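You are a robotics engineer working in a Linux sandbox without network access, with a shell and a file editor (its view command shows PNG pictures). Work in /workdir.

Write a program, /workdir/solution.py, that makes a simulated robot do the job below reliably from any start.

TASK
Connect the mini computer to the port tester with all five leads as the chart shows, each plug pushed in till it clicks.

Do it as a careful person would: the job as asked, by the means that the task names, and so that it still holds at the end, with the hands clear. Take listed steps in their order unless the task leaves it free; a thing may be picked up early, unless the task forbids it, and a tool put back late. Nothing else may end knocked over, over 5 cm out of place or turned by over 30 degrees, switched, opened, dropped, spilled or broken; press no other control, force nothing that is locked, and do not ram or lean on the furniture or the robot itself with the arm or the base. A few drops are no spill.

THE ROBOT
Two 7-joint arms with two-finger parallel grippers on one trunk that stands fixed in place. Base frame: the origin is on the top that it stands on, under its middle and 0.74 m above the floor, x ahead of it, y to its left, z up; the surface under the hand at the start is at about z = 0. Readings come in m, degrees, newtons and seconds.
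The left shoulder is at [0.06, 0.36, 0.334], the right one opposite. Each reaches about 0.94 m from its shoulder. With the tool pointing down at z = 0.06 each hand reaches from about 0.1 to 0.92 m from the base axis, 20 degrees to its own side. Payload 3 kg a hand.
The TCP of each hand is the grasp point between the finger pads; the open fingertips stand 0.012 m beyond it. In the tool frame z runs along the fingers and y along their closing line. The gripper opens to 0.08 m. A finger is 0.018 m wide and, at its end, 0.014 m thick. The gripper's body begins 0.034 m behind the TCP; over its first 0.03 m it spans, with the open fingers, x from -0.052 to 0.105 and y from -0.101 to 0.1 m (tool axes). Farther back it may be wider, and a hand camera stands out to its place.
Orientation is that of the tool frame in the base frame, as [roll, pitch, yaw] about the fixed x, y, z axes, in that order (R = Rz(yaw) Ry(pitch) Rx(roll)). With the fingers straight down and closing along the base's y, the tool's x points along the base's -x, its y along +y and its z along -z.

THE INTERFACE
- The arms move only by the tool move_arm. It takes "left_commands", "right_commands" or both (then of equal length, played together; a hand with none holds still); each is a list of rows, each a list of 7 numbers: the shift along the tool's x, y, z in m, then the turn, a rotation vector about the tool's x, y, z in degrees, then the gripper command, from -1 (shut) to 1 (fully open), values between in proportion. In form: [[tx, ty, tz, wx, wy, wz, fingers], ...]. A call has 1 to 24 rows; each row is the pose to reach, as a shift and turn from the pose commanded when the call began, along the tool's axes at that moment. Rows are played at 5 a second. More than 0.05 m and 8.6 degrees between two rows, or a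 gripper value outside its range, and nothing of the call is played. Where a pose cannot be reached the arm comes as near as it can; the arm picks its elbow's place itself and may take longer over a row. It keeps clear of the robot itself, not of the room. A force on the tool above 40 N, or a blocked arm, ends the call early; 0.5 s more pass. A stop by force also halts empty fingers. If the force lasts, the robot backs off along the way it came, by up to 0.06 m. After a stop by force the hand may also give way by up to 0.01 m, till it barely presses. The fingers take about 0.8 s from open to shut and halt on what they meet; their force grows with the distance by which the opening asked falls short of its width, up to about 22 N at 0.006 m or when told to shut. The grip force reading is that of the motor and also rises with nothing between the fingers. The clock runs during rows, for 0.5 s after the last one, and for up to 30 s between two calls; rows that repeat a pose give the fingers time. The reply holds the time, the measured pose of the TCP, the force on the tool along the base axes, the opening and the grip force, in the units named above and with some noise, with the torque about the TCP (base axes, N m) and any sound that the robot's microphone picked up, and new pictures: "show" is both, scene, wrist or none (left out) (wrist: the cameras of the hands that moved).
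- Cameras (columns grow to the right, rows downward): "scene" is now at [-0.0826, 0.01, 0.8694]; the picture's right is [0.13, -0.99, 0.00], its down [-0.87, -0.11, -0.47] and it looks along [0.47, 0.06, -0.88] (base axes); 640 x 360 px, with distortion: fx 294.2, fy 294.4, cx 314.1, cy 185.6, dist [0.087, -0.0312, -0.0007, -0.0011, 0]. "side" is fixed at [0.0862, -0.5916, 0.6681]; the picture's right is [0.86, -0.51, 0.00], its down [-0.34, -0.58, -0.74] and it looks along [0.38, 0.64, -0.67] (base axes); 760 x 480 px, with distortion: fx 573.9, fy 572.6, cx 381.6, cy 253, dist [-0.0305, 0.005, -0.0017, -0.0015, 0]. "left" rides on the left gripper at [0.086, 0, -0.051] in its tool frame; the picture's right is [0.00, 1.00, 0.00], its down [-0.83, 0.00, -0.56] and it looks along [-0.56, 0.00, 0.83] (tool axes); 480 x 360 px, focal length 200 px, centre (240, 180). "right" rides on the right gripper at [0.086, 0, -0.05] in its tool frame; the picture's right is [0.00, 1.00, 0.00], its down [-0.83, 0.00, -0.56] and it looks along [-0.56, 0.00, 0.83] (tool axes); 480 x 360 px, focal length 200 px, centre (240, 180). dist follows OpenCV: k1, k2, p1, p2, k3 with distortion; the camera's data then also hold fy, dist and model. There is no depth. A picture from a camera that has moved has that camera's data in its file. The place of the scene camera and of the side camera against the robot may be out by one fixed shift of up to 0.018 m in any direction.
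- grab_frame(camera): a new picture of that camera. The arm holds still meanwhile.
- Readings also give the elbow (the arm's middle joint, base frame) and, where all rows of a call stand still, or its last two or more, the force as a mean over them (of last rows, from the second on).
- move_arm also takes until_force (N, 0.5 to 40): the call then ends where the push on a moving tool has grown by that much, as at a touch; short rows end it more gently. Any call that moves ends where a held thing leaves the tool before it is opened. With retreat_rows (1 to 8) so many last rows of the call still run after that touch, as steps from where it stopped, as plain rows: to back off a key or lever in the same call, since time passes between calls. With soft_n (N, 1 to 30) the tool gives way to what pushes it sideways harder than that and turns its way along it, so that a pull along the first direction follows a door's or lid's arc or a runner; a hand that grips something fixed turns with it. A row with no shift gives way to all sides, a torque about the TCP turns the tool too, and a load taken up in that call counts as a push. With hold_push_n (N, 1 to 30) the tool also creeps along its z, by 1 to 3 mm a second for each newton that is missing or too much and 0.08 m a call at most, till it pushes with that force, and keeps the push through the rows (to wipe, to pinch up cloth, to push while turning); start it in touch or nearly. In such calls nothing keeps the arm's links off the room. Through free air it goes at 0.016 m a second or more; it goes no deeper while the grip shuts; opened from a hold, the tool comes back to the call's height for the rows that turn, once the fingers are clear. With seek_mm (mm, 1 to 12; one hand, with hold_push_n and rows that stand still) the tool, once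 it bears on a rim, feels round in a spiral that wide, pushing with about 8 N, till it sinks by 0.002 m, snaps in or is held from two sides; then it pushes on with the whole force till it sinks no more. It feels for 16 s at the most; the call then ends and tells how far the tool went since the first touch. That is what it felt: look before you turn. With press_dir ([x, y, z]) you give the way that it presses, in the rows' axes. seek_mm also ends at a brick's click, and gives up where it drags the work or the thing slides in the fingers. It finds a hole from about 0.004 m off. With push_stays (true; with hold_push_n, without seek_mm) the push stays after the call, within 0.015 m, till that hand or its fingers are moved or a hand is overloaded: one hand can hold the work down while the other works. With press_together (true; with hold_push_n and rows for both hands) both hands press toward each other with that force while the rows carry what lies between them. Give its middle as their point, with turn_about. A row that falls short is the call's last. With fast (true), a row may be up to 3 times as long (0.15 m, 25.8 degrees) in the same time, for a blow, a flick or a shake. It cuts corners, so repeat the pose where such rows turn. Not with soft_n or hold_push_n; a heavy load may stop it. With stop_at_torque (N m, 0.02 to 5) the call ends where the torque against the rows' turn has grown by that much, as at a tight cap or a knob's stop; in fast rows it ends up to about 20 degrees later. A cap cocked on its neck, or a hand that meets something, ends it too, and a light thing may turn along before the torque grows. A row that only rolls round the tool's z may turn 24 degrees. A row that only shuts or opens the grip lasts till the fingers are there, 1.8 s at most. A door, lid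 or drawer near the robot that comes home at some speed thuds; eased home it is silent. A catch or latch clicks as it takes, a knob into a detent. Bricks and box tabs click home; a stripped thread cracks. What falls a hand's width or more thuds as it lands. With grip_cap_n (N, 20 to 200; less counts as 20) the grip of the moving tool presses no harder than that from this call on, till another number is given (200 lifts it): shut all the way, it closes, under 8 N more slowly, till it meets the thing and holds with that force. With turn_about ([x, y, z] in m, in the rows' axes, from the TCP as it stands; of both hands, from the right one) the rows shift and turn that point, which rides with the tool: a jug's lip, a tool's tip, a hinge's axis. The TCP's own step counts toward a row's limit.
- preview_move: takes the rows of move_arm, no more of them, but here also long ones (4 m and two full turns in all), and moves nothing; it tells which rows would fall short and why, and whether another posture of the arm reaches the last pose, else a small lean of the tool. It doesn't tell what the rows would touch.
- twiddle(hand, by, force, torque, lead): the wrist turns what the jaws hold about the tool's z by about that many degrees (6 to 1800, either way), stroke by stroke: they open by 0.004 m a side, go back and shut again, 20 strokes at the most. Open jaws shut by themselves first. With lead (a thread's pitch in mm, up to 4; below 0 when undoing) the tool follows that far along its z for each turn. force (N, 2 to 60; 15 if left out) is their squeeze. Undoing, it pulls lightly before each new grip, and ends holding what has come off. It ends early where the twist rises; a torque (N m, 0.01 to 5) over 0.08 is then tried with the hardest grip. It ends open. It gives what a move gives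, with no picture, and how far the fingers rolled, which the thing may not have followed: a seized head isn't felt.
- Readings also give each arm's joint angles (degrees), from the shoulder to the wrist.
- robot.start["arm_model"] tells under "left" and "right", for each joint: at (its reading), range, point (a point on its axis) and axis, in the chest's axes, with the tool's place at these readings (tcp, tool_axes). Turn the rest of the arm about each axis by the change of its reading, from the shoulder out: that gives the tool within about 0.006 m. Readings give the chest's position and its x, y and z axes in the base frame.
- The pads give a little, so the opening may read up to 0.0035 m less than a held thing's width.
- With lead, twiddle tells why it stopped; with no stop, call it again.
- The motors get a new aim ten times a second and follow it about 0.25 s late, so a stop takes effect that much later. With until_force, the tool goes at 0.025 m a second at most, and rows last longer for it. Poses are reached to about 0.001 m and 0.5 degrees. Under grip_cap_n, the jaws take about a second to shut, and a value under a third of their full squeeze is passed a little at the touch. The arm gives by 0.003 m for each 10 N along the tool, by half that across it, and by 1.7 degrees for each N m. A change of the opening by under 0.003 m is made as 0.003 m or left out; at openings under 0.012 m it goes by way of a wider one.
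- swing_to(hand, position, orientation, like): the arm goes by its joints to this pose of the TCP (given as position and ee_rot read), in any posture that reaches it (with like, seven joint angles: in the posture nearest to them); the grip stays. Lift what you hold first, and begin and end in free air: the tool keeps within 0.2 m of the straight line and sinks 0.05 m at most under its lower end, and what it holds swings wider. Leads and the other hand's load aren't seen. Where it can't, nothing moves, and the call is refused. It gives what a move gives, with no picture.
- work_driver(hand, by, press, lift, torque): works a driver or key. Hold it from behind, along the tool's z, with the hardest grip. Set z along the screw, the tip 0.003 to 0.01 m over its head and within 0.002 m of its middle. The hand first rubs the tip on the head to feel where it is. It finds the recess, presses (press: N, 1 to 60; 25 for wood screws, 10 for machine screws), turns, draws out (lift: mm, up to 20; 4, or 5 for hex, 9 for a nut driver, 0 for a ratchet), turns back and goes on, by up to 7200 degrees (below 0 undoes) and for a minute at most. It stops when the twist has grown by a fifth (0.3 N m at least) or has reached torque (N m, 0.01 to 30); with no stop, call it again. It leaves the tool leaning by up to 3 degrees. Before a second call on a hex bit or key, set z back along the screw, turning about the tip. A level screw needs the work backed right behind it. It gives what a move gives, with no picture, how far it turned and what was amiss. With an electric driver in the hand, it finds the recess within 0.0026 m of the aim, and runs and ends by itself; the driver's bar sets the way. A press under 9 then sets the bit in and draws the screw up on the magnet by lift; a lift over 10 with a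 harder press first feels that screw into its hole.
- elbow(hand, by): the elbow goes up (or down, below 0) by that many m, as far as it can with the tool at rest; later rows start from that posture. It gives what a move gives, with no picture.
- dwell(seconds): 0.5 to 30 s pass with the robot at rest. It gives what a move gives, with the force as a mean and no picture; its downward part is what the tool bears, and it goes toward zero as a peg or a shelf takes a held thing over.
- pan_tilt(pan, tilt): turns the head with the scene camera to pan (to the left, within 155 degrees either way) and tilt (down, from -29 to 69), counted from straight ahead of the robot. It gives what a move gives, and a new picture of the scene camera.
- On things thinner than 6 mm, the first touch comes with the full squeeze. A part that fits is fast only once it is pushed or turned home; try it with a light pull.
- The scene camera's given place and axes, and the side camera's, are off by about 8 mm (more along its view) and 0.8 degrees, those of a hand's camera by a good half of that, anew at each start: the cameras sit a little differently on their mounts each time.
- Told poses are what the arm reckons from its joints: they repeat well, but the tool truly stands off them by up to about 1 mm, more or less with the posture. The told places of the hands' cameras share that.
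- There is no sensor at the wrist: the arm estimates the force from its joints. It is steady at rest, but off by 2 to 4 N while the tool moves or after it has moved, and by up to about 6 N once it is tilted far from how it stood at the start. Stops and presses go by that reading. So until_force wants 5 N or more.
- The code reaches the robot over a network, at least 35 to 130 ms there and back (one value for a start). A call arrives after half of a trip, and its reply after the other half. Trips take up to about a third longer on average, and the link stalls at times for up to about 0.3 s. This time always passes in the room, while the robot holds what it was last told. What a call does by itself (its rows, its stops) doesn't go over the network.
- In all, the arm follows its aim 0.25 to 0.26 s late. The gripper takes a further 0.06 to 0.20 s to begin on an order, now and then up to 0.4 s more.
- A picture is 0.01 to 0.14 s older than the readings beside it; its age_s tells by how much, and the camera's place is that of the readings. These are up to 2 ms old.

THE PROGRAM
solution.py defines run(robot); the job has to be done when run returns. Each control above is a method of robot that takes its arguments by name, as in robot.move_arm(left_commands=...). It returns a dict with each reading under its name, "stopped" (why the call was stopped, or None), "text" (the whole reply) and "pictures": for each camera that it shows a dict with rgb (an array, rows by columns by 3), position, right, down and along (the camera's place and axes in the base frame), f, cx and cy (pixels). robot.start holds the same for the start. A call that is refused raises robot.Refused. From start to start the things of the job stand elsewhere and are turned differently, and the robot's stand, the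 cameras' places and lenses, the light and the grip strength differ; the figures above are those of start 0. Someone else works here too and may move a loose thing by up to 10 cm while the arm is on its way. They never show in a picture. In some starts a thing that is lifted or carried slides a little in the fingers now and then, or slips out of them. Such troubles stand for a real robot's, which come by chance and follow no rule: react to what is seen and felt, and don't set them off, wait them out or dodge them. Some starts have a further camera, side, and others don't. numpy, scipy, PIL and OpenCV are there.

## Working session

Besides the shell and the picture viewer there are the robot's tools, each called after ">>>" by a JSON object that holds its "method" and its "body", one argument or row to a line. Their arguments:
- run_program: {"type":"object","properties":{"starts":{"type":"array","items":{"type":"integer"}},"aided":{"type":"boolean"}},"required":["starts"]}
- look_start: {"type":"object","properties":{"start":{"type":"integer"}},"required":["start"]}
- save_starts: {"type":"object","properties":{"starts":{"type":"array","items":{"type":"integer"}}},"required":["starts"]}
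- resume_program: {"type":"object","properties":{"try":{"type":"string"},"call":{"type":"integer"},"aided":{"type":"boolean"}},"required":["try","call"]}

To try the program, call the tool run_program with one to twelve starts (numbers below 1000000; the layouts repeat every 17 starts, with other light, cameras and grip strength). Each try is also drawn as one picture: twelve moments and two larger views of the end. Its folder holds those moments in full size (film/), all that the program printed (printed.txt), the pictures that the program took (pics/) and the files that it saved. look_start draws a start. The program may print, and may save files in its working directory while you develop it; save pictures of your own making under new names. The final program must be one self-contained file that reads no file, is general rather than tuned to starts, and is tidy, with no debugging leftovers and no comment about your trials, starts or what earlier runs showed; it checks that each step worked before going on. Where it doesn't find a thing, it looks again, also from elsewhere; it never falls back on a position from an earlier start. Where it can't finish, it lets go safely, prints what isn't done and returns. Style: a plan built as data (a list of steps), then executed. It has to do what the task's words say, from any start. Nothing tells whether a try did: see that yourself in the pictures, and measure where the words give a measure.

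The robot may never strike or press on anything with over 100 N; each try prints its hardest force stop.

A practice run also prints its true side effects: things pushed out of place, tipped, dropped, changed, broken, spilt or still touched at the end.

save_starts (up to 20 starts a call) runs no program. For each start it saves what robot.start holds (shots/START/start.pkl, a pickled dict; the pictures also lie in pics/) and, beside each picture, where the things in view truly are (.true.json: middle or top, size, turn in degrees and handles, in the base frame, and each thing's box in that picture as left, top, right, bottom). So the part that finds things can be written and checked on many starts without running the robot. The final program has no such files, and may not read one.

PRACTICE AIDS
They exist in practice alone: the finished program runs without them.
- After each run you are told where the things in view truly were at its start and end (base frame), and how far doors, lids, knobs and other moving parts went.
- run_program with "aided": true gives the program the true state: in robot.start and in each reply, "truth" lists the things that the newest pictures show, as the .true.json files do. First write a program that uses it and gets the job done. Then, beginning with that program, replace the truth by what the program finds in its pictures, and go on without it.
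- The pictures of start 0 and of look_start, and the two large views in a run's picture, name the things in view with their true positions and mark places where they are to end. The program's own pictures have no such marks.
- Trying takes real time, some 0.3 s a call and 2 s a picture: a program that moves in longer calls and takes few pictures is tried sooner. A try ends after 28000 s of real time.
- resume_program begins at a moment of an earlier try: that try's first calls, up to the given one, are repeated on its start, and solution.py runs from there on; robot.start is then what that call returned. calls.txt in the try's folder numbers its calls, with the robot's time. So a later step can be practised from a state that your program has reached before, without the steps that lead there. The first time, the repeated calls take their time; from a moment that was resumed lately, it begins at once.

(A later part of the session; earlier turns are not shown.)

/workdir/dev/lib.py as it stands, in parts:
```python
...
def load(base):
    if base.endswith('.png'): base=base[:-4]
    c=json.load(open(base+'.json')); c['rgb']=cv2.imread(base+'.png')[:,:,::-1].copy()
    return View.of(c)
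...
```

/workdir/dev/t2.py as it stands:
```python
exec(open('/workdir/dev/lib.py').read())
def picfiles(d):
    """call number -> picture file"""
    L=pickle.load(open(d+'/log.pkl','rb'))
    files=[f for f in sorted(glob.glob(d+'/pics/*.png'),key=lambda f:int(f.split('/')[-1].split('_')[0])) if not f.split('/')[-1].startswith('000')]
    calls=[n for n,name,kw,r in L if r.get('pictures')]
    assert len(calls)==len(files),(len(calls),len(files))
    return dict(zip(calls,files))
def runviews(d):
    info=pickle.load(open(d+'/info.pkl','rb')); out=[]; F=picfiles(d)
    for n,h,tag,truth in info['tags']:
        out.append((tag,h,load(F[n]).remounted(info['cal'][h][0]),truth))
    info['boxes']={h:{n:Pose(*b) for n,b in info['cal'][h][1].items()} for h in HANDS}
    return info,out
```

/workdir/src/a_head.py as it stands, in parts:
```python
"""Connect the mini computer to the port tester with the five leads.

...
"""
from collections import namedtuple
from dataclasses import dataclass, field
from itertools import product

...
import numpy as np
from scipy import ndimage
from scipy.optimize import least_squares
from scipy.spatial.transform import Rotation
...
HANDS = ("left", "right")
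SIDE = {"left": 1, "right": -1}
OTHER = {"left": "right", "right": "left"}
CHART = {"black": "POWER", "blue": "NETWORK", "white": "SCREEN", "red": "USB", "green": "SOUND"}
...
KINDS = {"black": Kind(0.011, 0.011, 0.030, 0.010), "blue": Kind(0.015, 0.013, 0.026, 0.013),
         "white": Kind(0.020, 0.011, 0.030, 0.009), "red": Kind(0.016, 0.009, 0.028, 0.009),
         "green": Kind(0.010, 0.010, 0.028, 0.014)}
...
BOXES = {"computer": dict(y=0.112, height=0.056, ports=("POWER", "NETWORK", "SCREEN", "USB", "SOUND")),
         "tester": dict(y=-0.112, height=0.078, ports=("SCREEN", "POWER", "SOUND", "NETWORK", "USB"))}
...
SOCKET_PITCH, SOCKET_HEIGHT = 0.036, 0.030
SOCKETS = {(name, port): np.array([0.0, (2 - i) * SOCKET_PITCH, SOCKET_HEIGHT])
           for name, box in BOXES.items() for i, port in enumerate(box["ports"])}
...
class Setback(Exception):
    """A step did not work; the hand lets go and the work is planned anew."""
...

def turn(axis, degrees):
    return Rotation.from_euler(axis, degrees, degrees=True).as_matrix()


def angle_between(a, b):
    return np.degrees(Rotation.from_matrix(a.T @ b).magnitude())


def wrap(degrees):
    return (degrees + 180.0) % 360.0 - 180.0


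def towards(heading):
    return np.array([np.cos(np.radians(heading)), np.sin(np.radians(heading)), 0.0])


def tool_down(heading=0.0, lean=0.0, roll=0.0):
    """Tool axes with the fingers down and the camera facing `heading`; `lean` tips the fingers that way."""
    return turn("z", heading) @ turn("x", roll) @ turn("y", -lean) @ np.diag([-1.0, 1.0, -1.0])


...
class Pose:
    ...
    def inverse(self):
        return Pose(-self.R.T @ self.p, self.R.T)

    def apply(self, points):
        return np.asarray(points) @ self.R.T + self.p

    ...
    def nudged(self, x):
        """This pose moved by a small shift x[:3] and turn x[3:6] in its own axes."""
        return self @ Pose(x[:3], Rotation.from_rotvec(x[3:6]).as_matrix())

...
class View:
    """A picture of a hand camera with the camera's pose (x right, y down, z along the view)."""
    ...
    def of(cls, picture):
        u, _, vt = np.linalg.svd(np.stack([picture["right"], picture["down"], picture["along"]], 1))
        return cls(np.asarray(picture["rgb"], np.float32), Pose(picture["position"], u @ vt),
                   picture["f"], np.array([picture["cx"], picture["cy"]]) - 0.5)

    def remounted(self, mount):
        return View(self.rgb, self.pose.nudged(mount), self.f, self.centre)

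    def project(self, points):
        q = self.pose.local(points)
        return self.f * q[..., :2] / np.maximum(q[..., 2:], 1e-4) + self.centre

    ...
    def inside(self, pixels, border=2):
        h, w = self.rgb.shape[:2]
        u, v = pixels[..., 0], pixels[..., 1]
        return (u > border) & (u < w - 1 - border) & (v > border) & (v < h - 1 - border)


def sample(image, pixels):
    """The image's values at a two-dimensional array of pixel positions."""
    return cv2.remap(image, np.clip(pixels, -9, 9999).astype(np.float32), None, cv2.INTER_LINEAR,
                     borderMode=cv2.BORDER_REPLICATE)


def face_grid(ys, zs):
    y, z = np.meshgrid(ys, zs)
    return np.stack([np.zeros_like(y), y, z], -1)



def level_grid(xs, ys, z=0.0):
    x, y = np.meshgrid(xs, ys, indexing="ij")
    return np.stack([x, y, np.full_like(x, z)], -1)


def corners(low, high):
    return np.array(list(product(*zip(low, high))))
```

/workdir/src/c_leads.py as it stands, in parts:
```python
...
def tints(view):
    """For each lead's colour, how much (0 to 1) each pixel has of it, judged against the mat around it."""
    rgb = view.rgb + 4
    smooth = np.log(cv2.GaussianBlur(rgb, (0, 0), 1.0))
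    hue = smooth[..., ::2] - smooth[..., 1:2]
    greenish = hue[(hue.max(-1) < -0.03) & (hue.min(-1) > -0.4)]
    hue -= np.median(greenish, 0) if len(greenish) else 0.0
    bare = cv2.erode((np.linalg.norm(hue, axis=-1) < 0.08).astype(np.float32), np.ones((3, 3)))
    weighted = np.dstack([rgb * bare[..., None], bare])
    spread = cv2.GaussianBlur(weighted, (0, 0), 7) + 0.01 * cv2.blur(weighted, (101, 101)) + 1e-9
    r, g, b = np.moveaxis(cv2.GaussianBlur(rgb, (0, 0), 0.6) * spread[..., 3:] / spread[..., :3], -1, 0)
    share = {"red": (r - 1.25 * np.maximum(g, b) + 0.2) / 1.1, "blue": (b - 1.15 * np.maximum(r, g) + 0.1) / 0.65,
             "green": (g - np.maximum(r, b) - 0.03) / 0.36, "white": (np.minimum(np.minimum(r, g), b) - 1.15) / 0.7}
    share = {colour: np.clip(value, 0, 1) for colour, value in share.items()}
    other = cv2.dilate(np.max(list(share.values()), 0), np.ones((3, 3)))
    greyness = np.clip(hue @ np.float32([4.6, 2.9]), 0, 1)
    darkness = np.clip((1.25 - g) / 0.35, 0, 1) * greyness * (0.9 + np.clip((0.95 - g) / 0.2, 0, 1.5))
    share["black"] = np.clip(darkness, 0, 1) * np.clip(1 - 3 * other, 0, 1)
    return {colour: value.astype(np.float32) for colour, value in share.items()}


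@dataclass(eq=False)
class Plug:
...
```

View /workdir/v/a.png

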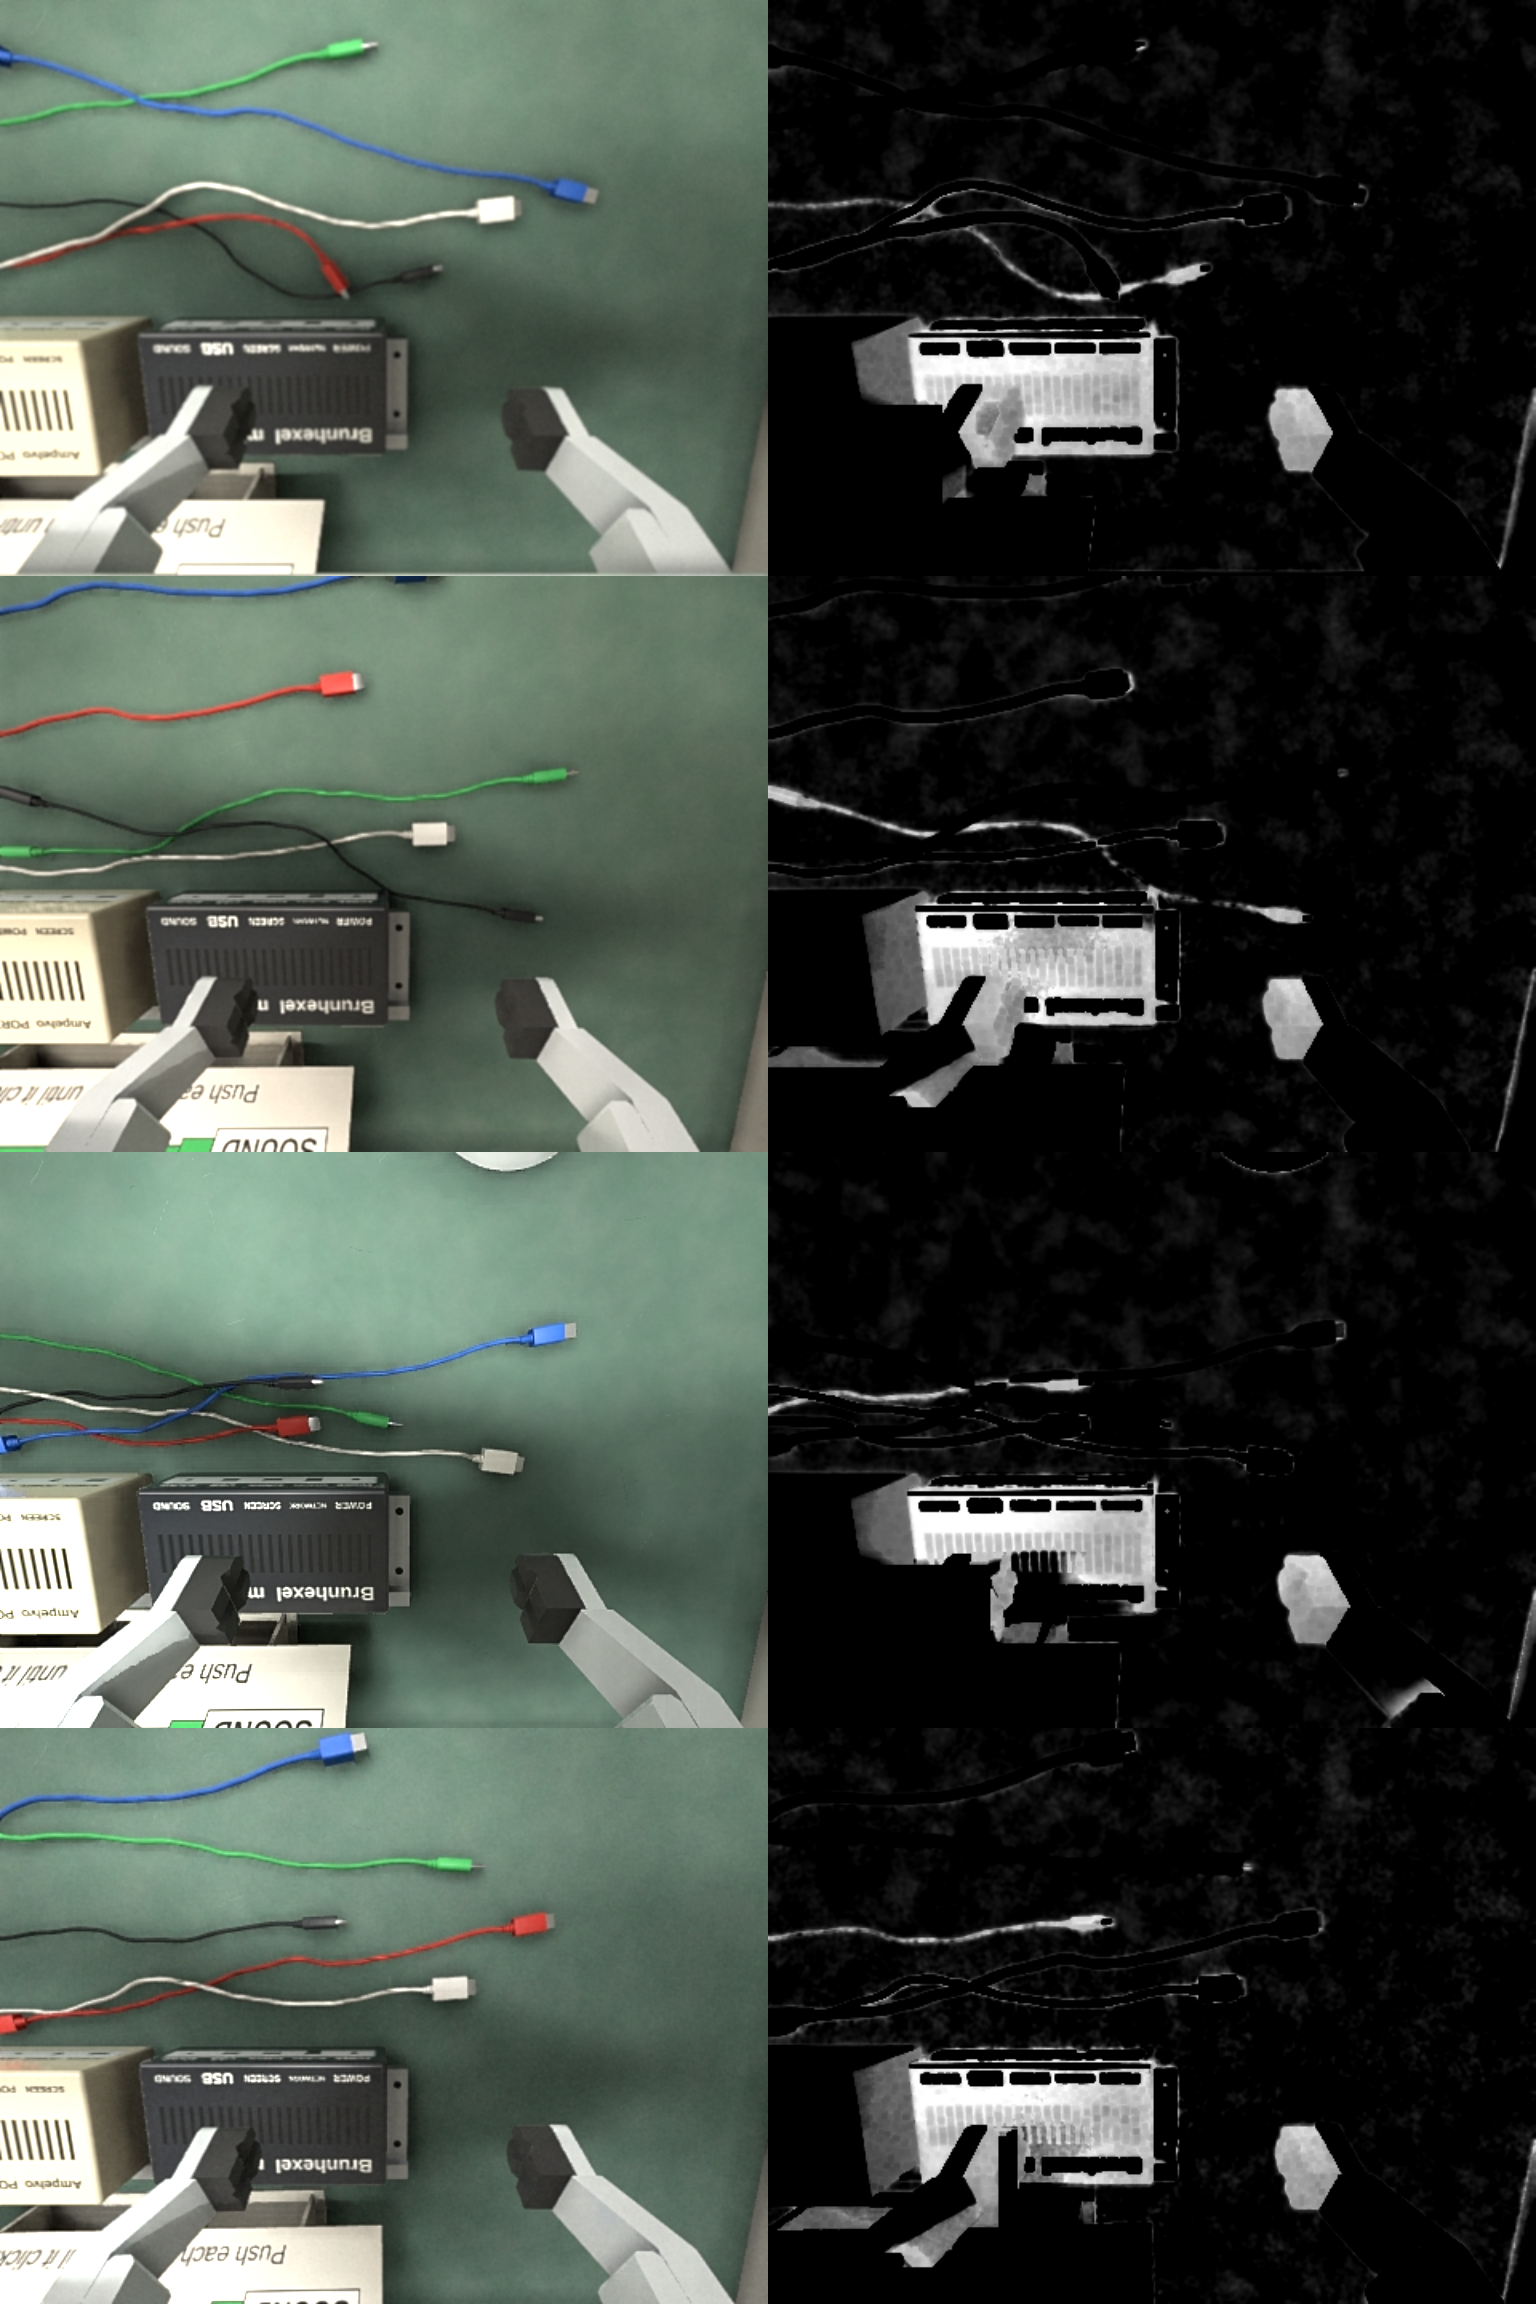

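```bash
cd /workdir; python - <<'E'
s=open('src/c_leads.py').read()
old=s[s.index("    greyness = np.clip(hue"):s.index("    return {colour: value.astype")]
new='''    greyness = np.clip(hue @ np.float32([4.6, 2.9]), 0, 1)
    level = np.minimum(g, 1.1)
    groove = cv2.morphologyEx(level, cv2.MORPH_BLACKHAT, np.ones((7, 7)))
    darkness = (np.clip((1.3 - g) / 0.3, 0, 1) * np.clip(1.5 * greyness - 0.2, 0, 1)
                + np.clip((groove - 0.1) / 0.2, 0, 1) * np.clip((1 - g) / 0.2, 0, 1) * (0.4 + greyness))
    share["black"] = np.clip(darkness, 0, 1) * np.clip(1 - 3 * other, 0, 1)
'''
open('src/c_leads.py','w').write(s.replace(old,new))
E
python dev/t4.py | tail -32
```

```text
17 0 0.4s 10 min score 0.95 []
17 2 0.4s 10 min score 0.85 []
17 4 0.4s 10 min score 0.87 []
17 6 0.4s 10 min score 0.85 []
25 0 0.4s 10 min score 0.88 [('blue', np.float64(1.26), array([-4.,  1., -3.])), ('white', np.float64(1.23), array([ 4., -0.,  2.]))]
25 2 0.4s 10 min score 0.90 [('blue', np.float64(1.24), array([-4., -1., -2.]))]
25 4 0.4s 10 min score 0.90 [('blue', np.float64(1.24), array([-4.,  0., -3.]))]
25 6 0.4s 10 min score 0.88 [('blue', np.float64(1.26), array([-4., -1., -0.]))]
31 0 0.4s 10 min score 0.69 []
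31 2 0.4s 10 min score 0.72 []
31 4 0.4s 10 min score 0.70 []
31 6 0.4s 10 min score 0.80 [('black', np.float64(0.92), array([5., 1., 0.]))]
19 0 0.4s 10 min score 0.75 [('black', np.float64(0.75), array([ 9.,  1., -3.])), ('green', np.float64(1.27), array([  3.,   8., -70.])), ('green', np.float64(1.26), array([ 1., -3., 46.]))]
19 2 0.4s 10 min score 0.79 [('green', np.float64(1.27), array([  5.,   6., -69.])), ('green', np.float64(1.24), array([ 1., -6., 48.]))]
19 4 0.4s 10 min score 0.86 [('green', np.float64(1.27), array([ 13.,  -5., 137.])), ('green', np.float64(1.25), array([  3.,   5., -54.]))]
20 0 0.4s 9 min score 0.86 []
20 2 0.4s 10 min score 0.61 [('blue', np.float64(0.61), array([ -41.,   -6., -175.]))]
20 4 0.4s 9 min score 0.87 []
24 0 0.4s 10 min score 0.87 [('black', np.float64(0.87), array([-4.,  1., -0.]))]
24 2 0.4s 10 min score 0.92 []
24 4 0.4s 10 min score 0.86 [('black', np.float64(0.86), array([-4.,  1.,  0.])), ('blue', np.float64(0.98), array([ -1.,   3., -11.]))]
29 0 0.4s 10 min score 0.93 [('black', np.float64(0.93), array([6., 2., 0.]))]
29 2 0.4s 10 min score 0.86 [('black', np.float64(0.86), array([ 4., -1., -0.]))]
29 4 0.4s 10 min score 0.94 []
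[ 0.02 -0.02 -0.21] [1.81 1.4  1.4 ]
```

View /workdir/v/a.png

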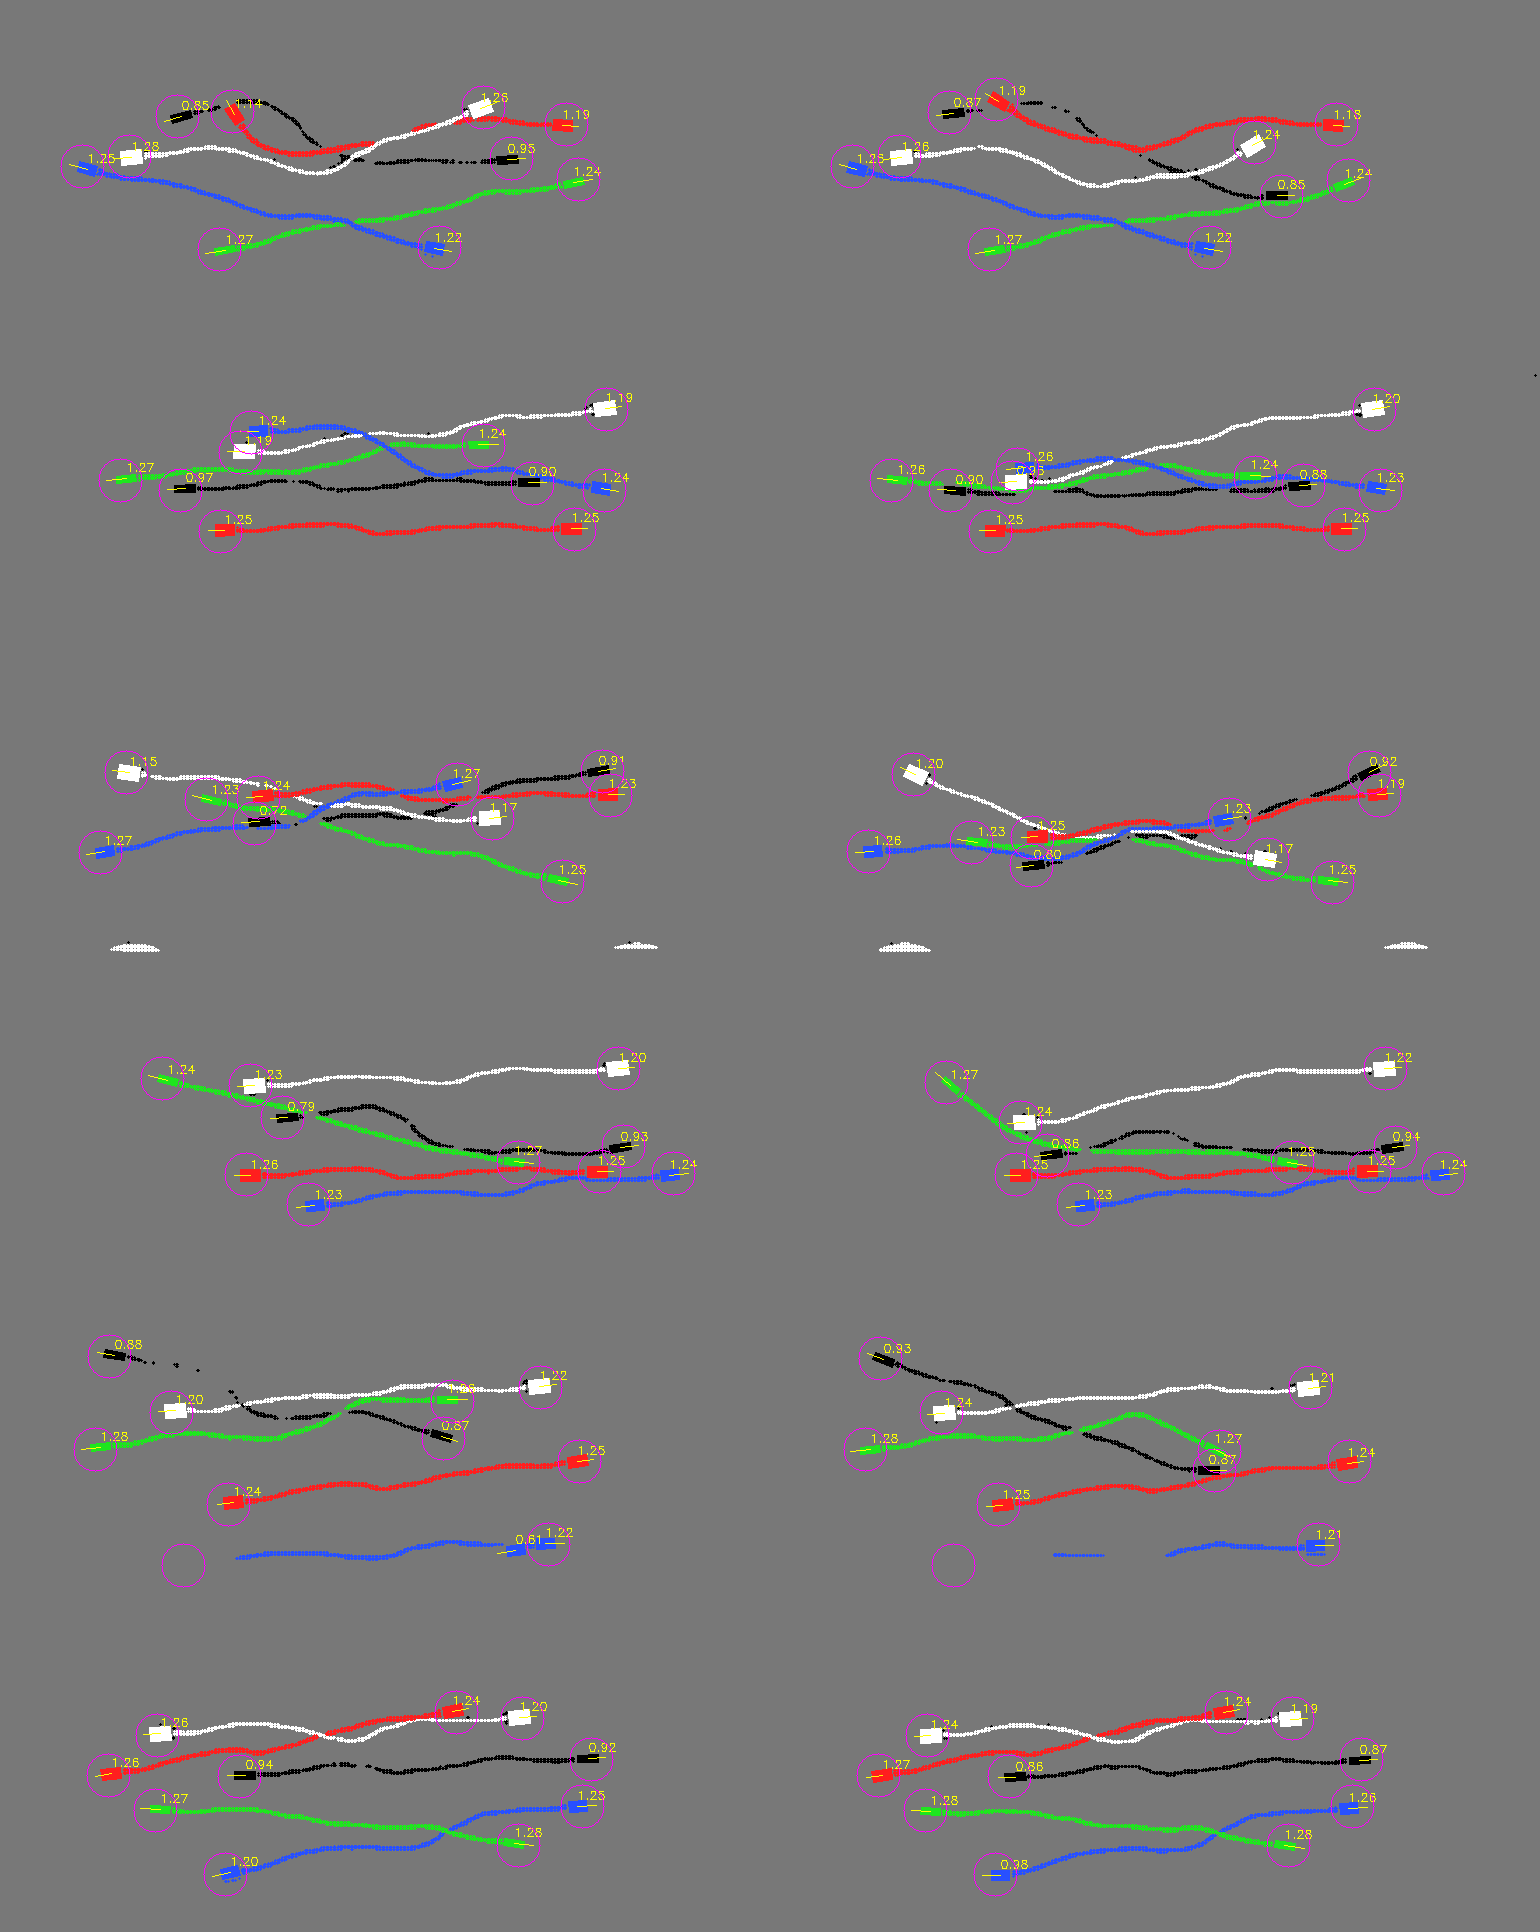

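```bash
cd /workdir; python -c "
import scipy, numpy as np; print(scipy.__version__, np.__version__)
from scipy.spatial.transform import Rotation as R
print(R.from_euler('z',np.array([1.,2,3])[:,None],degrees=True).as_matrix().shape)
import pickle
L=pickle.load(open('runs/006_start17/log.pkl','rb'))
for n,name,kw,r in L:
    if kw.get('until_force'): print(n,name,{k:v for k,v in r.items() if k not in('truth','pictures')}); break
"; grep -n -i "snap" -B3 -A6 runs/004_start0/printed.txt | cut -c1-400 | head -60; cat runs/004_start0/calls.txt | tail -22 | cut -c1-200
```

```text
1.16.1 2.3.5
(3, 3, 3)
48 move_arm {'stopped': None, 'clock': 68.6, 'left_position': [0.3462, -0.1411, 0.0154], 'left_ee_rot': [-179.7, 19.9, 179.9], 'left_contact_force': [1.9, -1.1, 3.2], 'left_mean force': [1.95, -1.07, 3.3], 'left_moment': [0.18, 0.25, 0.16], 'left_gripper_width': 0.0, 'left_gripper_force': 33.1, 'left_joint angles': [73.2, 37.1, -13.0, 121.8, -38.8, 15.7, 100.2], 'left_elbow': [0.1508, 0.1218, 0.538], 'right_position': [0.3797, -0.3601, 0.5002], 'right_ee_rot': [180.0, 0.0, -180.0], 'right_contact_force': [1.1, 0.4, 1.4], 'right_mean force': [1.1, 0.53, 1.4], 'right_moment': [0.08, 0.12, 0.0], 'right_gripper_width': 0.08, 'right_gripper_force': 0.0, 'right_joint angles': [0.2, -42.3, -0.1, 132.1, -0.1, 90.3, 0.1], 'right_elbow': [-0.092, -0.3609, 0.623], "left joints allow a turn about the tool's z of": [330.0, -70.0], 'chest position': [-0.0001, 0.0001, 0.3339], 'chest axes': [[1.0, 0.0, 0.0], [0.0, 1.0, 0.0], [0.0, 0.0, 1.0]], 'head pan, tilt': [3.8, 61.9]}
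46-chest position: [-0.0001, 0.0, 0.3339]
47-chest axes: [[1.0, 0.0, 0.0], [0.0, 1.0, 0.0], [0.0, 0.0, 1.0]]
48-head pan, tilt: [7.4, 61.8]
49:heard: snap
50-stopped in row 5 (right hand): it sank and bears again, or is held from two sides; the commanded pose is now the measured one
51:    right [ 419.8 -134.4   41.3] [-179.9, 18.5, -179.6] [-1.8, -1.3, 0.2] 0.0152 22.6 stopped in row 5 (right hand): it sank and bears again, or is held from two sides; the commanded pose is now the measured one {'clock': 31.2, 'the right tool went since the first touch': [0.0079, -0.001, 0.0004], 'heard': 'snap'}
52-right go [ 0.4168 -0.1344  0.0413] err [ 2.7  0.1 -0.4] 0.42 None [5.1, 0.0, 0.2] 33.2
53-    right [ 419.5 -134.3   40.9] [179.8, 19.7, 179.7] [5.1, 0.0, 0.2] 0.0152 21.5 None {'clock': 33.2}
54-right width 0.022 0.0222 0.0
55-right go [ 0.4095 -0.1343  0.0908] err [-2.7 -0.1  0.5] 0.14 None [-0.5, 0.3, 1.2] 37.8
56-right go [ 0.33 -0.42  0.25] err [0.7 0.3 0.9] 0.44 None [-1.0, -1.4, 1.5] 41.2
57-    black plug [0.394, 0.299, 0.006] 15.0 86 [-0.001, 0.013]
27955 20993.8 s move_arm
27956 20994.6 s move_arm
27957 20995.3 s move_arm
27958 20996.1 s move_arm
27959 20996.8 s move_arm
27960 20997.6 s move_arm
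27961 20998.3 s move_arm
27962 20999.1 s move_arm
27963 20999.8 s move_arm
27964 21000.6 s move_arm
27965 21001.3 s move_arm
27966 21002.1 s move_arm
27967 21002.8 s move_arm
27968 21003.6 s move_arm
27969 21004.3 s move_arm
27970 21005.1 s move_arm
27971 21005.8 s move_arm
27972 21006.6 s move_arm
27973 21007.3 s move_arm
27974 21008.1 s move_arm
27975 21008.8 s move_arm
27976 21009.5 s move_arm
```

```bash
cd /workdir; python - <<'E'
s=open('src/a_head.py').read()
s=s.replace('''def turn(axis, degrees):
    return Rotation.from_euler(axis, degrees, degrees=True).as_matrix()
''','''def turn(axis, degrees):
    """The matrix of a turn about the x, y or z axis, or a stack of them for an array of angles."""
    return Rotation.from_rotvec(np.multiply.outer(degrees, np.eye(3)["xyz".index(axis)]), degrees=True).as_matrix()
''')
s=s.replace('''def towards(heading):
    return np.array([np.cos(np.radians(heading)), np.sin(np.radians(heading)), 0.0])


def tool_down(heading=0.0, lean=0.0, roll=0.0):
    """Tool axes with the fingers down and the camera facing `heading`; `lean` tips the fingers that way."""
    return turn("z", heading) @ turn("x", roll) @ turn("y", -lean) @ np.diag([-1.0, 1.0, -1.0])
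''','''def flat(points):
    """Places on the mat are complex numbers x + iy."""
    return points[..., 0] + 1j * points[..., 1]


def raised(places, z):
    return np.stack(np.broadcast_arrays(np.real(places), np.imag(places), z), -1)


def towards(heading):
    return np.exp(1j * np.radians(heading))


def tool_down(heading=0.0, lean=0.0):
    """Tool axes with the fingers down and the camera facing `heading`; `lean` tips the fingers that way."""
    return turn("z", heading) @ turn("y", -lean) @ np.diag([-1.0, 1.0, -1.0])
''')
s=s.replace("    return np.stack([np.zeros_like(y), y, z], -1)\n\n\n\n","    return np.stack([np.zeros_like(y), y, z], -1)\n\n\n")
s=s.replace("from collections import namedtuple\nfrom dataclasses import dataclass, field\n","from collections import Counter, namedtuple\nfrom dataclasses import dataclass\n")
s=s.replace("from scipy import ndimage\n","")
s=s.replace("from scipy.spatial.transform","from scipy.spatial import cKDTree\nfrom scipy.spatial.transform")
open('src/a_head.py','w').write(s)
E
cat > src/c_leads.py <<'E'


# ---------------------------------------------------------------- finding the leads

FINGER_ROW = 228
MAT_LOW, MAT_HIGH = np.array([0.09, -0.55]), np.array([0.56, 0.55])
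ARM_FEET = [([-0.1, side * 0.36 - 0.085, 0.0], [0.125, side * 0.36 + 0.085, 0.14]) for side in (1, -1)]


def tints(view):
    """For each lead's colour, how much (0 to 1) each pixel has of it, judged against the mat around it."""
    rgb = view.rgb + 4
    smooth = np.log(cv2.GaussianBlur(rgb, (0, 0), 1.0))
    hue = smooth[..., ::2] - smooth[..., 1:2]
    greenish = hue[(hue.max(-1) < -0.03) & (hue.min(-1) > -0.4)]
    hue -= np.median(greenish, 0) if len(greenish) else 0.0
    bare = cv2.erode((np.linalg.norm(hue, axis=-1) < 0.08).astype(np.float32), np.ones((3, 3)))
    weighted = np.dstack([rgb * bare[..., None], bare])
    spread = cv2.GaussianBlur(weighted, (0, 0), 7) + 0.01 * cv2.blur(weighted, (101, 101)) + 1e-9
    r, g, b = np.moveaxis(cv2.GaussianBlur(rgb, (0, 0), 0.6) * spread[..., 3:] / spread[..., :3], -1, 0)
    share = {"red": (r - 1.25 * np.maximum(g, b) + 0.2) / 1.1, "blue": (b - 1.15 * np.maximum(r, g) + 0.1) / 0.65,
             "green": (g - np.maximum(r, b) - 0.03) / 0.36, "white": (np.minimum(np.minimum(r, g), b) - 1.15) / 0.7}
    share = {colour: np.clip(value, 0, 1) for colour, value in share.items()}
    other = cv2.dilate(np.max(list(share.values()), 0), np.ones((3, 3)))
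    greyness = np.clip(hue @ np.float32([4.6, 2.9]), 0, 1)
    groove = cv2.morphologyEx(np.minimum(g, 1.1), cv2.MORPH_BLACKHAT, np.ones((7, 7)))
    darkness = (np.clip((1.3 - g) / 0.3, 0, 1) * np.clip(1.5 * greyness - 0.2, 0, 1)
                + np.clip((groove - 0.08) / 0.16, 0, 1) * np.clip((1 - g) / 0.17, 0, 1) * (0.4 + greyness))
    share["black"] = np.clip(darkness, 0, 1) * np.clip(1 - 3 * other, 0, 1)
    return {colour: value.astype(np.float32) for colour, value in share.items()}


@dataclass(eq=False)
class Plug:
    """A loose plug; its frame lies in the middle of its body, with x towards the nose."""
    colour: str
    pose: Pose
    score: float = 0.0

    @property
    def kind(self):
        return KINDS[self.colour]

    @property
    def place(self):
        return flat(self.pose.p)

    @property
    def way(self):
        return towards(self.pose.heading)

    @property
    def points(self):
        """Places that cover its body and nose."""
        kind = self.kind
        body = level_grid(np.linspace(-0.5, 0.5, 9) * kind.body, np.linspace(-0.5, 0.5, 5) * kind.width)
        nose = level_grid(kind.body / 2 + np.linspace(0.3, 1, 3) * kind.nose, np.linspace(-0.3, 0.3, 3) * kind.width)
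        return self.place + self.way * np.r_[flat(body).ravel(), flat(nose).ravel()]


def plug_pattern(kind):
    """Places around a plug and the weight with which its colour there speaks for the plug."""
    half, side, span = kind.body / 2, kind.width / 2, np.linspace
    parts = [(span(0.002 - half, half - 0.002, 9), span(0.0015 - side, side - 0.0015, 4), 1.0),
             (span(-half, half, 7), [-side - 0.005, side + 0.005], -0.8),
             (span(half + kind.nose, half + kind.nose + 0.015, 5) + 0.004, span(-0.004, 0.004, 3), -0.7),
             (span(half + 0.004, half + kind.nose, 3), [-side, 0.0, side], -0.2),
             (span(-half - 0.022, -half - 0.004, 6), [-0.001, 0.001], 0.35),
             (span(-half - 0.014, -half - 0.006, 3), [-0.008, 0.008], -0.25)]
    places = [flat(level_grid(xs, ys)).ravel() for xs, ys, _ in parts]
    return np.concatenate(places), np.concatenate([np.full(len(p), part[2] / len(p)) for p, part in zip(places, parts)])


def outline_contrast(view, tint, kind, pose):
    """How much more of its colour lies just inside than just outside the outline of a plug's body."""
    half = np.array([kind.body, kind.width, kind.height]) / 2
    hull = cv2.convexHull(view.project(pose.apply(corners(-half, half))).astype(np.float32))[:, 0]
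    edges = np.roll(hull, -1, 0) - hull
    lengths = np.linalg.norm(edges, axis=1) + 1e-6
    outward = np.stack([edges[:, 1], -edges[:, 0]], 1) / lengths[:, None]
    rim = hull[:, None] + edges[:, None] * np.linspace(0.08, 0.92, 9)[:, None]
    across = np.array([-2.6, -1.6, -0.6, 0.6, 1.6, 2.6])
    pixels = rim[:, :, None] + outward[:, None, None] * across[:, None]
    contrast = sample(tint, pixels.reshape(len(hull), -1, 2)).reshape(pixels.shape[:3]) @ -np.sign(across) / 3
    return contrast.mean(1) @ lengths / lengths.sum()


def fit_plug(view, tint, kind, pose, leeway):
    """The pose near this one whose outline fits best; `leeway` is the likely error in each shift and turn."""
    def merit(x):
        return outline_contrast(view, tint, kind, pose.nudged(x * leeway)) - 0.01 * x @ x

    x = np.zeros(6)
    for size in (0.8, 0.8, 0.4, 0.4, 0.2, 0.2, 0.1, 0.05):
        for axis in np.eye(6)[np.flatnonzero(leeway)]:
            x = max((x + k * size * axis for k in (0, -1, 1, -2, 2)), key=merit)
    return pose.nudged(x * leeway), merit(x)


class Scene:
    """The loose plugs and, for each lead, places on its cable, as seen in some views."""

    def __init__(self, views, boxes, plugged):
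        self.cell = 0.001
        grid = level_grid(*map(np.arange, MAT_LOW, MAT_HIGH, [self.cell] * 2), 0.004)
        maps = {colour: np.zeros(grid.shape[:2], np.float32) for colour in KINDS}
        nearest = np.full(grid.shape[:2], np.inf)
        source, tinted = np.zeros(grid.shape[:2], int), [tints(view) for view in views]
        for index, view in enumerate(views):
            pixels, offset = view.project(grid), grid - view.pose.p
            coarseness = np.linalg.norm(offset, axis=-1) ** 3 / offset[..., 2] ** 2
            better = (sample(self.open_mat(view, boxes, plugged), pixels) > 0.5) & (coarseness < nearest)
            better &= view.inside(pixels) & (coarseness < 1.5)
            nearest[better], source[better] = coarseness[better], index
            for colour, tint in tinted[index].items():
                maps[colour][better] = sample(tint, pixels)[better]
        self.plugs = [plug for colour in KINDS for plug in
                      self.find_plugs(maps[colour], colour)[:2 - sum(done == colour for done, _ in plugged)]]
        for plug in self.plugs:
            cell = np.clip((plug.pose.p[:2] - MAT_LOW) // self.cell, 0, np.array(source.shape) - 1).astype(int)
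            index = source[tuple(cell)]
            plug.pose, _ = fit_plug(views[index], tinted[index][plug.colour], plug.kind, plug.pose,
                                    [0.003, 0.002, 0, 0, 0, 0.06])
        self.cables = {colour: self.cable(flat(grid), maps[colour], colour) for colour in KINDS}

    @staticmethod
    def open_mat(view, boxes, plugged):
        """The pixels that show neither the robot, nor the boxes, nor a plug in its socket."""
        mask = np.ones(view.rgb.shape[:2], np.float32)
        mask[FINGER_ROW:] = 0
        blocks = [(boxes[name], [-0.002, -0.103, 0], [0.3, 0.103, box["height"] + 0.002]) for name, box in BOXES.items()]
        blocks += [(box, [0.008, -0.13, 0], [0.3, 0.13, 0.01]) for box in boxes.values()]
        blocks += [(box, [0.13, -0.22, 0], [0.3, 0.22, 0.3]) for box in boxes.values()]
        blocks += [(Pose(np.zeros(3), np.eye(3)), low, high) for low, high in ARM_FEET]
        blocks += [(boxes[name], SOCKETS[name, CHART[colour]] - [0.034, 0.012, 0.008],
                    SOCKETS[name, CHART[colour]] + [0, 0.012, 0.008]) for colour, name in plugged]
        for frame, low, high in blocks:
            points = frame.apply(list(product(*np.linspace(low, high, 8).T)))
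            points = points[view.pose.local(points)[:, 2] > 0.01]
            if len(points):
                cv2.fillConvexPoly(mask, cv2.convexHull(view.project(points).round().astype(np.int32)), 0)
        return mask

    def find_plugs(self, tint, colour):
        """The places in a map that look like a plug of this colour, the likeliest first."""
        pattern, weights = plug_pattern(KINDS[colour])
        thick = cv2.GaussianBlur(tint, (0, 0), 4)
        peaks = np.argwhere((thick == cv2.dilate(thick, np.ones((15, 15)))) & (thick > 0.38))
        soft, found = cv2.GaussianBlur(tint, (0, 0), 1), []
        for peak in sorted(peaks, key=lambda p: -thick[tuple(p)])[:25]:
            best = np.r_[MAT_LOW + peak * self.cell, 0.0]
            for shift, angles in ((0.004, np.arange(0, 360, 15)), (0.0016, [-8, -4, 0, 4, 8]), (0.0005, [-2, -1, 0, 1, 2])):
                steps = np.arange(-2, 3) * shift
                tries = best + np.array(list(product(steps, steps, angles)))
                spots = flat(tries)[:, None] + towards(tries[:, 2:]) * pattern
                scores = sample(soft, (np.dstack([spots.imag, spots.real]) - MAT_LOW[::-1]) / self.cell) @ weights
                best = tries[scores.argmax()]
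            found.append(Plug(colour, Pose([*best[:2], KINDS[colour].height / 2], turn("z", best[2])), scores.max()))
        plugs = []
        for plug in sorted(found, key=lambda plug: -plug.score):
            if plug.score > 0.62 and all(abs(plug.place - other.place) > 0.03 for other in plugs):
                plugs.append(plug)
        return plugs

    def cable(self, places, tint, colour):
        """The places of this colour without specks and plugs; a metal nose can look white or black."""
        _, patch, sizes, _ = cv2.connectedComponentsWithStats((tint > 0.3).astype(np.uint8))
        places = places[::2, ::2][((tint > 0.5) & (sizes[patch, cv2.CC_STAT_AREA] > 30))[::2, ::2]]
        for plug in self.plugs:
            local, half = (places - plug.place) / plug.way, plug.kind.body / 2
            if plug.colour == colour or colour in ("white", "black"):
                places = places[(local.real < -half - 0.004) | (local.real > half + plug.kind.nose + 0.005)
                                | (abs(local.imag) > plug.kind.width / 2 + 0.004)]
        return places
E
cat > src/d_room.py <<'E'


# ---------------------------------------------------------------- where a hand can go

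LEAN = 12.0
GRASP_SETBACK = 0.018
FINGER_WIDTH, FINGER_THICKNESS, FINGERTIP = 0.018, 0.014, 0.012
LEAST_GAP, MOST_GAP = 0.003, 0.008
TRAVEL_HEIGHT = 0.115

HAND_OUTLINE = np.concatenate([part.reshape(-1, 3) for part in (
    level_grid([-0.009, 0.009], [-0.014, 0.014], FINGERTIP),
    level_grid([-0.01, 0.01], [-0.02, 0.02], -0.012),
    level_grid([-0.02, 0.02], np.linspace(-0.101, 0.101, 15), -0.034),
    level_grid([-0.032, 0.032], np.linspace(-0.101, 0.101, 9), -0.06),
    level_grid([-0.052], [-0.03, 0.0, 0.03], -0.046),
    level_grid([0.05, 0.08, 0.105], [-0.022, 0.022], -0.036))])


def on_mat(places, axes):
    """The TCP positions that put the fingertips just over the mat, with their middle at these places."""
    height = 0.001 + FINGERTIP * abs(axes[..., 2, 2]) + FINGER_WIDTH / 2 * abs(axes[..., 2, 0])
    return raised(places - FINGERTIP * flat(axes[..., 2]), height)


def grasp_pose(kind, places, ways):
    """The TCP positions and tool axes for gripping plugs that lie at these places and point these ways."""
    axes = tool_down(np.degrees(np.angle(ways)), LEAN)
    tips = places + ways * (kind.body / 2 - GRASP_SETBACK + FINGERTIP * np.sin(np.radians(LEAN)))
    return on_mat(tips, axes), axes


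class Room:
    """The fixed things that a hand has to keep clear of, as upright blocks."""

    def __init__(self, boxes, plugged):
        self.panel = Pose(np.mean([box.p for box in boxes.values()], 0), boxes["computer"].R)
        base = Pose(np.zeros(3), np.eye(3))
        self.blocks = [(self.panel, [0.0, -0.213], [0.4, 0.213], BOXES["computer"]["height"]),
                       (boxes["tester"], [0.0, -0.101], [0.4, 0.101], BOXES["tester"]["height"]),
                       (self.panel, [0.008, -0.235], [0.4, 0.235], 0.02),
                       (self.panel, [0.14, -0.33], [0.5, 0.33], 0.35)]
        self.blocks += [(base, np.add(low[:2], -0.01), np.add(high[:2], 0.025), 0.4) for low, high in ARM_FEET]
        for colour, name in plugged:
            y, half = SOCKETS[name, CHART[colour]][1], KINDS[colour].width / 2
            self.blocks.append((boxes[name], [-0.05, y - half], [0.1, y + half], SOCKET_HEIGHT + 0.007))

    def clearance(self, positions, axes):
        """For each tool pose, the level distance between the hand and the nearest block (below 0: inside)."""
        points = positions[..., None, :] + HAND_OUTLINE @ np.swapaxes(axes, -1, -2)
        least = np.full(points.shape[:-1], 0.1)
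        for frame, low, high, top in self.blocks:
            local = (flat(points) - flat(frame.p)) / towards(frame.heading)
            dx = np.maximum(low[0] - local.real, local.real - high[0])
            dy = np.maximum(low[1] - local.imag, local.imag - high[1])
            distance = np.where((dx > 0) & (dy > 0), np.hypot(dx, dy), np.maximum(dx, dy))
            least = np.where(points[..., 2] < top + 0.005, np.minimum(least, distance), least)
        return least.min(-1)
E
cat > src/e_arm.py <<'E'


# ---------------------------------------------------------------- the arms

class Arm:
    """One arm with its gripper and its hand camera."""

    def __init__(self, rig, hand):
        self.rig, self.hand, self.side = rig, hand, SIDE[hand]
        self.opening = 0.08
        self.mount = np.zeros(6)
        self.boxes = None
        self.parked = False
        self.shoulder = np.array(rig.robot.start["arm_model"][hand]["point"][0]) + rig.reply["chest position"]

    def reading(self, name):
        return self.rig.reply[f"{self.hand}_{name}"]

    @property
    def pose(self):
        return Pose(self.reading("position"), Rotation.from_euler("xyz", self.reading("ee_rot"), degrees=True).as_matrix())

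    @property
    def width(self):
        return self.reading("gripper_width")

    def joints(self, positions, axes):
        """For tool poses: the arm's bearing, its stretch to the wrist, and the last joint's angle."""
        flange = positions - 0.21 * axes[..., 2] - self.shoulder
        bearing = np.degrees(np.angle(flat(flange)))
        heading = np.degrees(np.angle(flat(axes[..., 1]))) - 90
        return bearing, np.hypot(abs(flat(flange)) - 0.088, flange[..., 2]), wrap(self.side * (heading - bearing) + 45) - 45

    def reach(self, positions, axes):
        """For each tool pose, about how far it lies within the arm's reach (below 0: outside)."""
        _, stretch, twist = self.joints(positions, axes)
        return np.minimum(np.minimum(stretch - 0.275, 0.69 - stretch), (150 - abs(twist + 45)) / 1000)

    def row(self, start, pose):
        step = start.inverse() @ pose
        fingers = np.clip(self.opening / 0.04 - 1, -1, 1)
        return [float(v) for v in (*step.p, *Rotation.from_matrix(step.R).as_rotvec(degrees=True), fingers)]

    def play(self, rows, **options):
        self.parked = False
        return self.rig.call("move_arm", **{f"{self.hand}_commands": rows}, **options)

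    def move(self, *goals, step=0.04, rest=2, **options):
        """Go through the goals in straight lines; returns why the arm stopped early, or None."""
        path, here = [], self.pose
        for goal in goals:
            leg = here.inverse() @ goal
            spin = Rotation.from_matrix(leg.R).as_rotvec()
            count = int(np.ceil(max(0.5, np.linalg.norm(leg.p) / step, np.degrees(np.linalg.norm(spin)) / 8)))
            path += [here.nudged(np.r_[leg.p, spin] * k / count) for k in range(1, count + 1)]
            here = goal
        path += [here] * rest
        for part in np.array_split(np.arange(len(path)), -(-len(path) // 24)):
            start = self.pose
            stopped = self.play([self.row(start, path[i]) for i in part], **options)["stopped"]
            if stopped:
                return stopped
            if self.off(path[part[-1]]) > 0.006:
                return "the pose is out of reach"
        return None

    def off(self, goal):
        """How far the tool is from a pose, a degree counting as a millimetre."""
        pose = self.pose
        return max(np.linalg.norm(pose.p - goal.p), angle_between(pose.R, goal.R) / 1000)

    def go(self, *goals, **options):
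        stopped = self.move(*goals, **options)
        if stopped:
            raise Setback(f"the {self.hand} arm stopped: {stopped}")

    def swing(self, pose):
        """Go to a pose in free air by the joints, to a posture with the elbow up and the wrist unflipped."""
        self.parked = False
        bearing, stretch, twist = self.joints(pose.p, pose.R)
        lift, bend = np.interp(stretch, [0.2, 0.42, 0.7], [-25, 10, 65]), np.interp(stretch, [0.2, 0.42, 0.7], [170, 135, 35])
        like = [float(v) for v in (-self.side * bearing, lift, 0, bend, 0, 45, twist)]
        angles = Rotation.from_matrix(pose.R).as_euler("xyz", degrees=True)
        reply = self.rig.call("swing_to", hand=self.hand, position=pose.p.tolist(), orientation=angles.tolist(), like=like)
        if reply["stopped"] or self.off(pose) > 0.01:
            raise Setback(f"the {self.hand} arm stopped: {reply['stopped']}")

    def rise(self, height=TRAVEL_HEIGHT):
        pose = self.pose
        if pose.p[2] < height - 0.005:
            self.move(Pose([*pose.p[:2], height], pose.R), rest=0)

    def travel(self, goal, *further):
        """Go to a pose above the work, and on through further ones, with the other arm out of the way."""
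        self.rig.arms[OTHER[self.hand]].park()
        self.rise()
        twists = [self.joints(pose.p, pose.R)[2] for pose in (self.pose, goal)]
        if self.parked or abs(twists[1] - twists[0]) > 120 or self.move(goal, *further):
            self.rise(0.2)
            self.swing(Pose([*goal.p[:2], max(goal.p[2], 0.2)], goal.R))
            self.go(goal, *further)

    def grip(self, opening):
        self.opening = opening
        self.play([self.row(self.pose, self.pose)] * 2)

    def look(self):
        return View.of(self.rig.call("grab_frame", camera=self.hand)["pictures"][self.hand]).remounted(self.mount)

    def park(self):
        if not self.parked:
            self.rise(0.22)
            self.swing(Pose([self.shoulder[0] + 0.3, self.shoulder[1] + 0.06 * self.side, 0.55], tool_down()))
            self.parked = True


class Rig:
    """The robot and its newest readings."""

    def __init__(self, robot):
        self.robot, self.reply = robot, dict(robot.start)
        self.arms = {hand: Arm(self, hand) for hand in HANDS}

    def call(self, control, **arguments):
        try:
            reply = getattr(self.robot, control)(**arguments)
        except self.robot.Refused as refusal:
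            raise Setback(f"{control} was refused: {refusal}")
        self.reply.update(reply)
        return reply
E
python - <<'E'
import pickle
L=pickle.load(open('/workdir/runs/006_start17/log.pkl','rb'))
for n,name,kw,r in L:
    if name=='grab_frame': print(list(r)); break
E
```

```text
['stopped', 'taken', 'truth', 'pictures']
```

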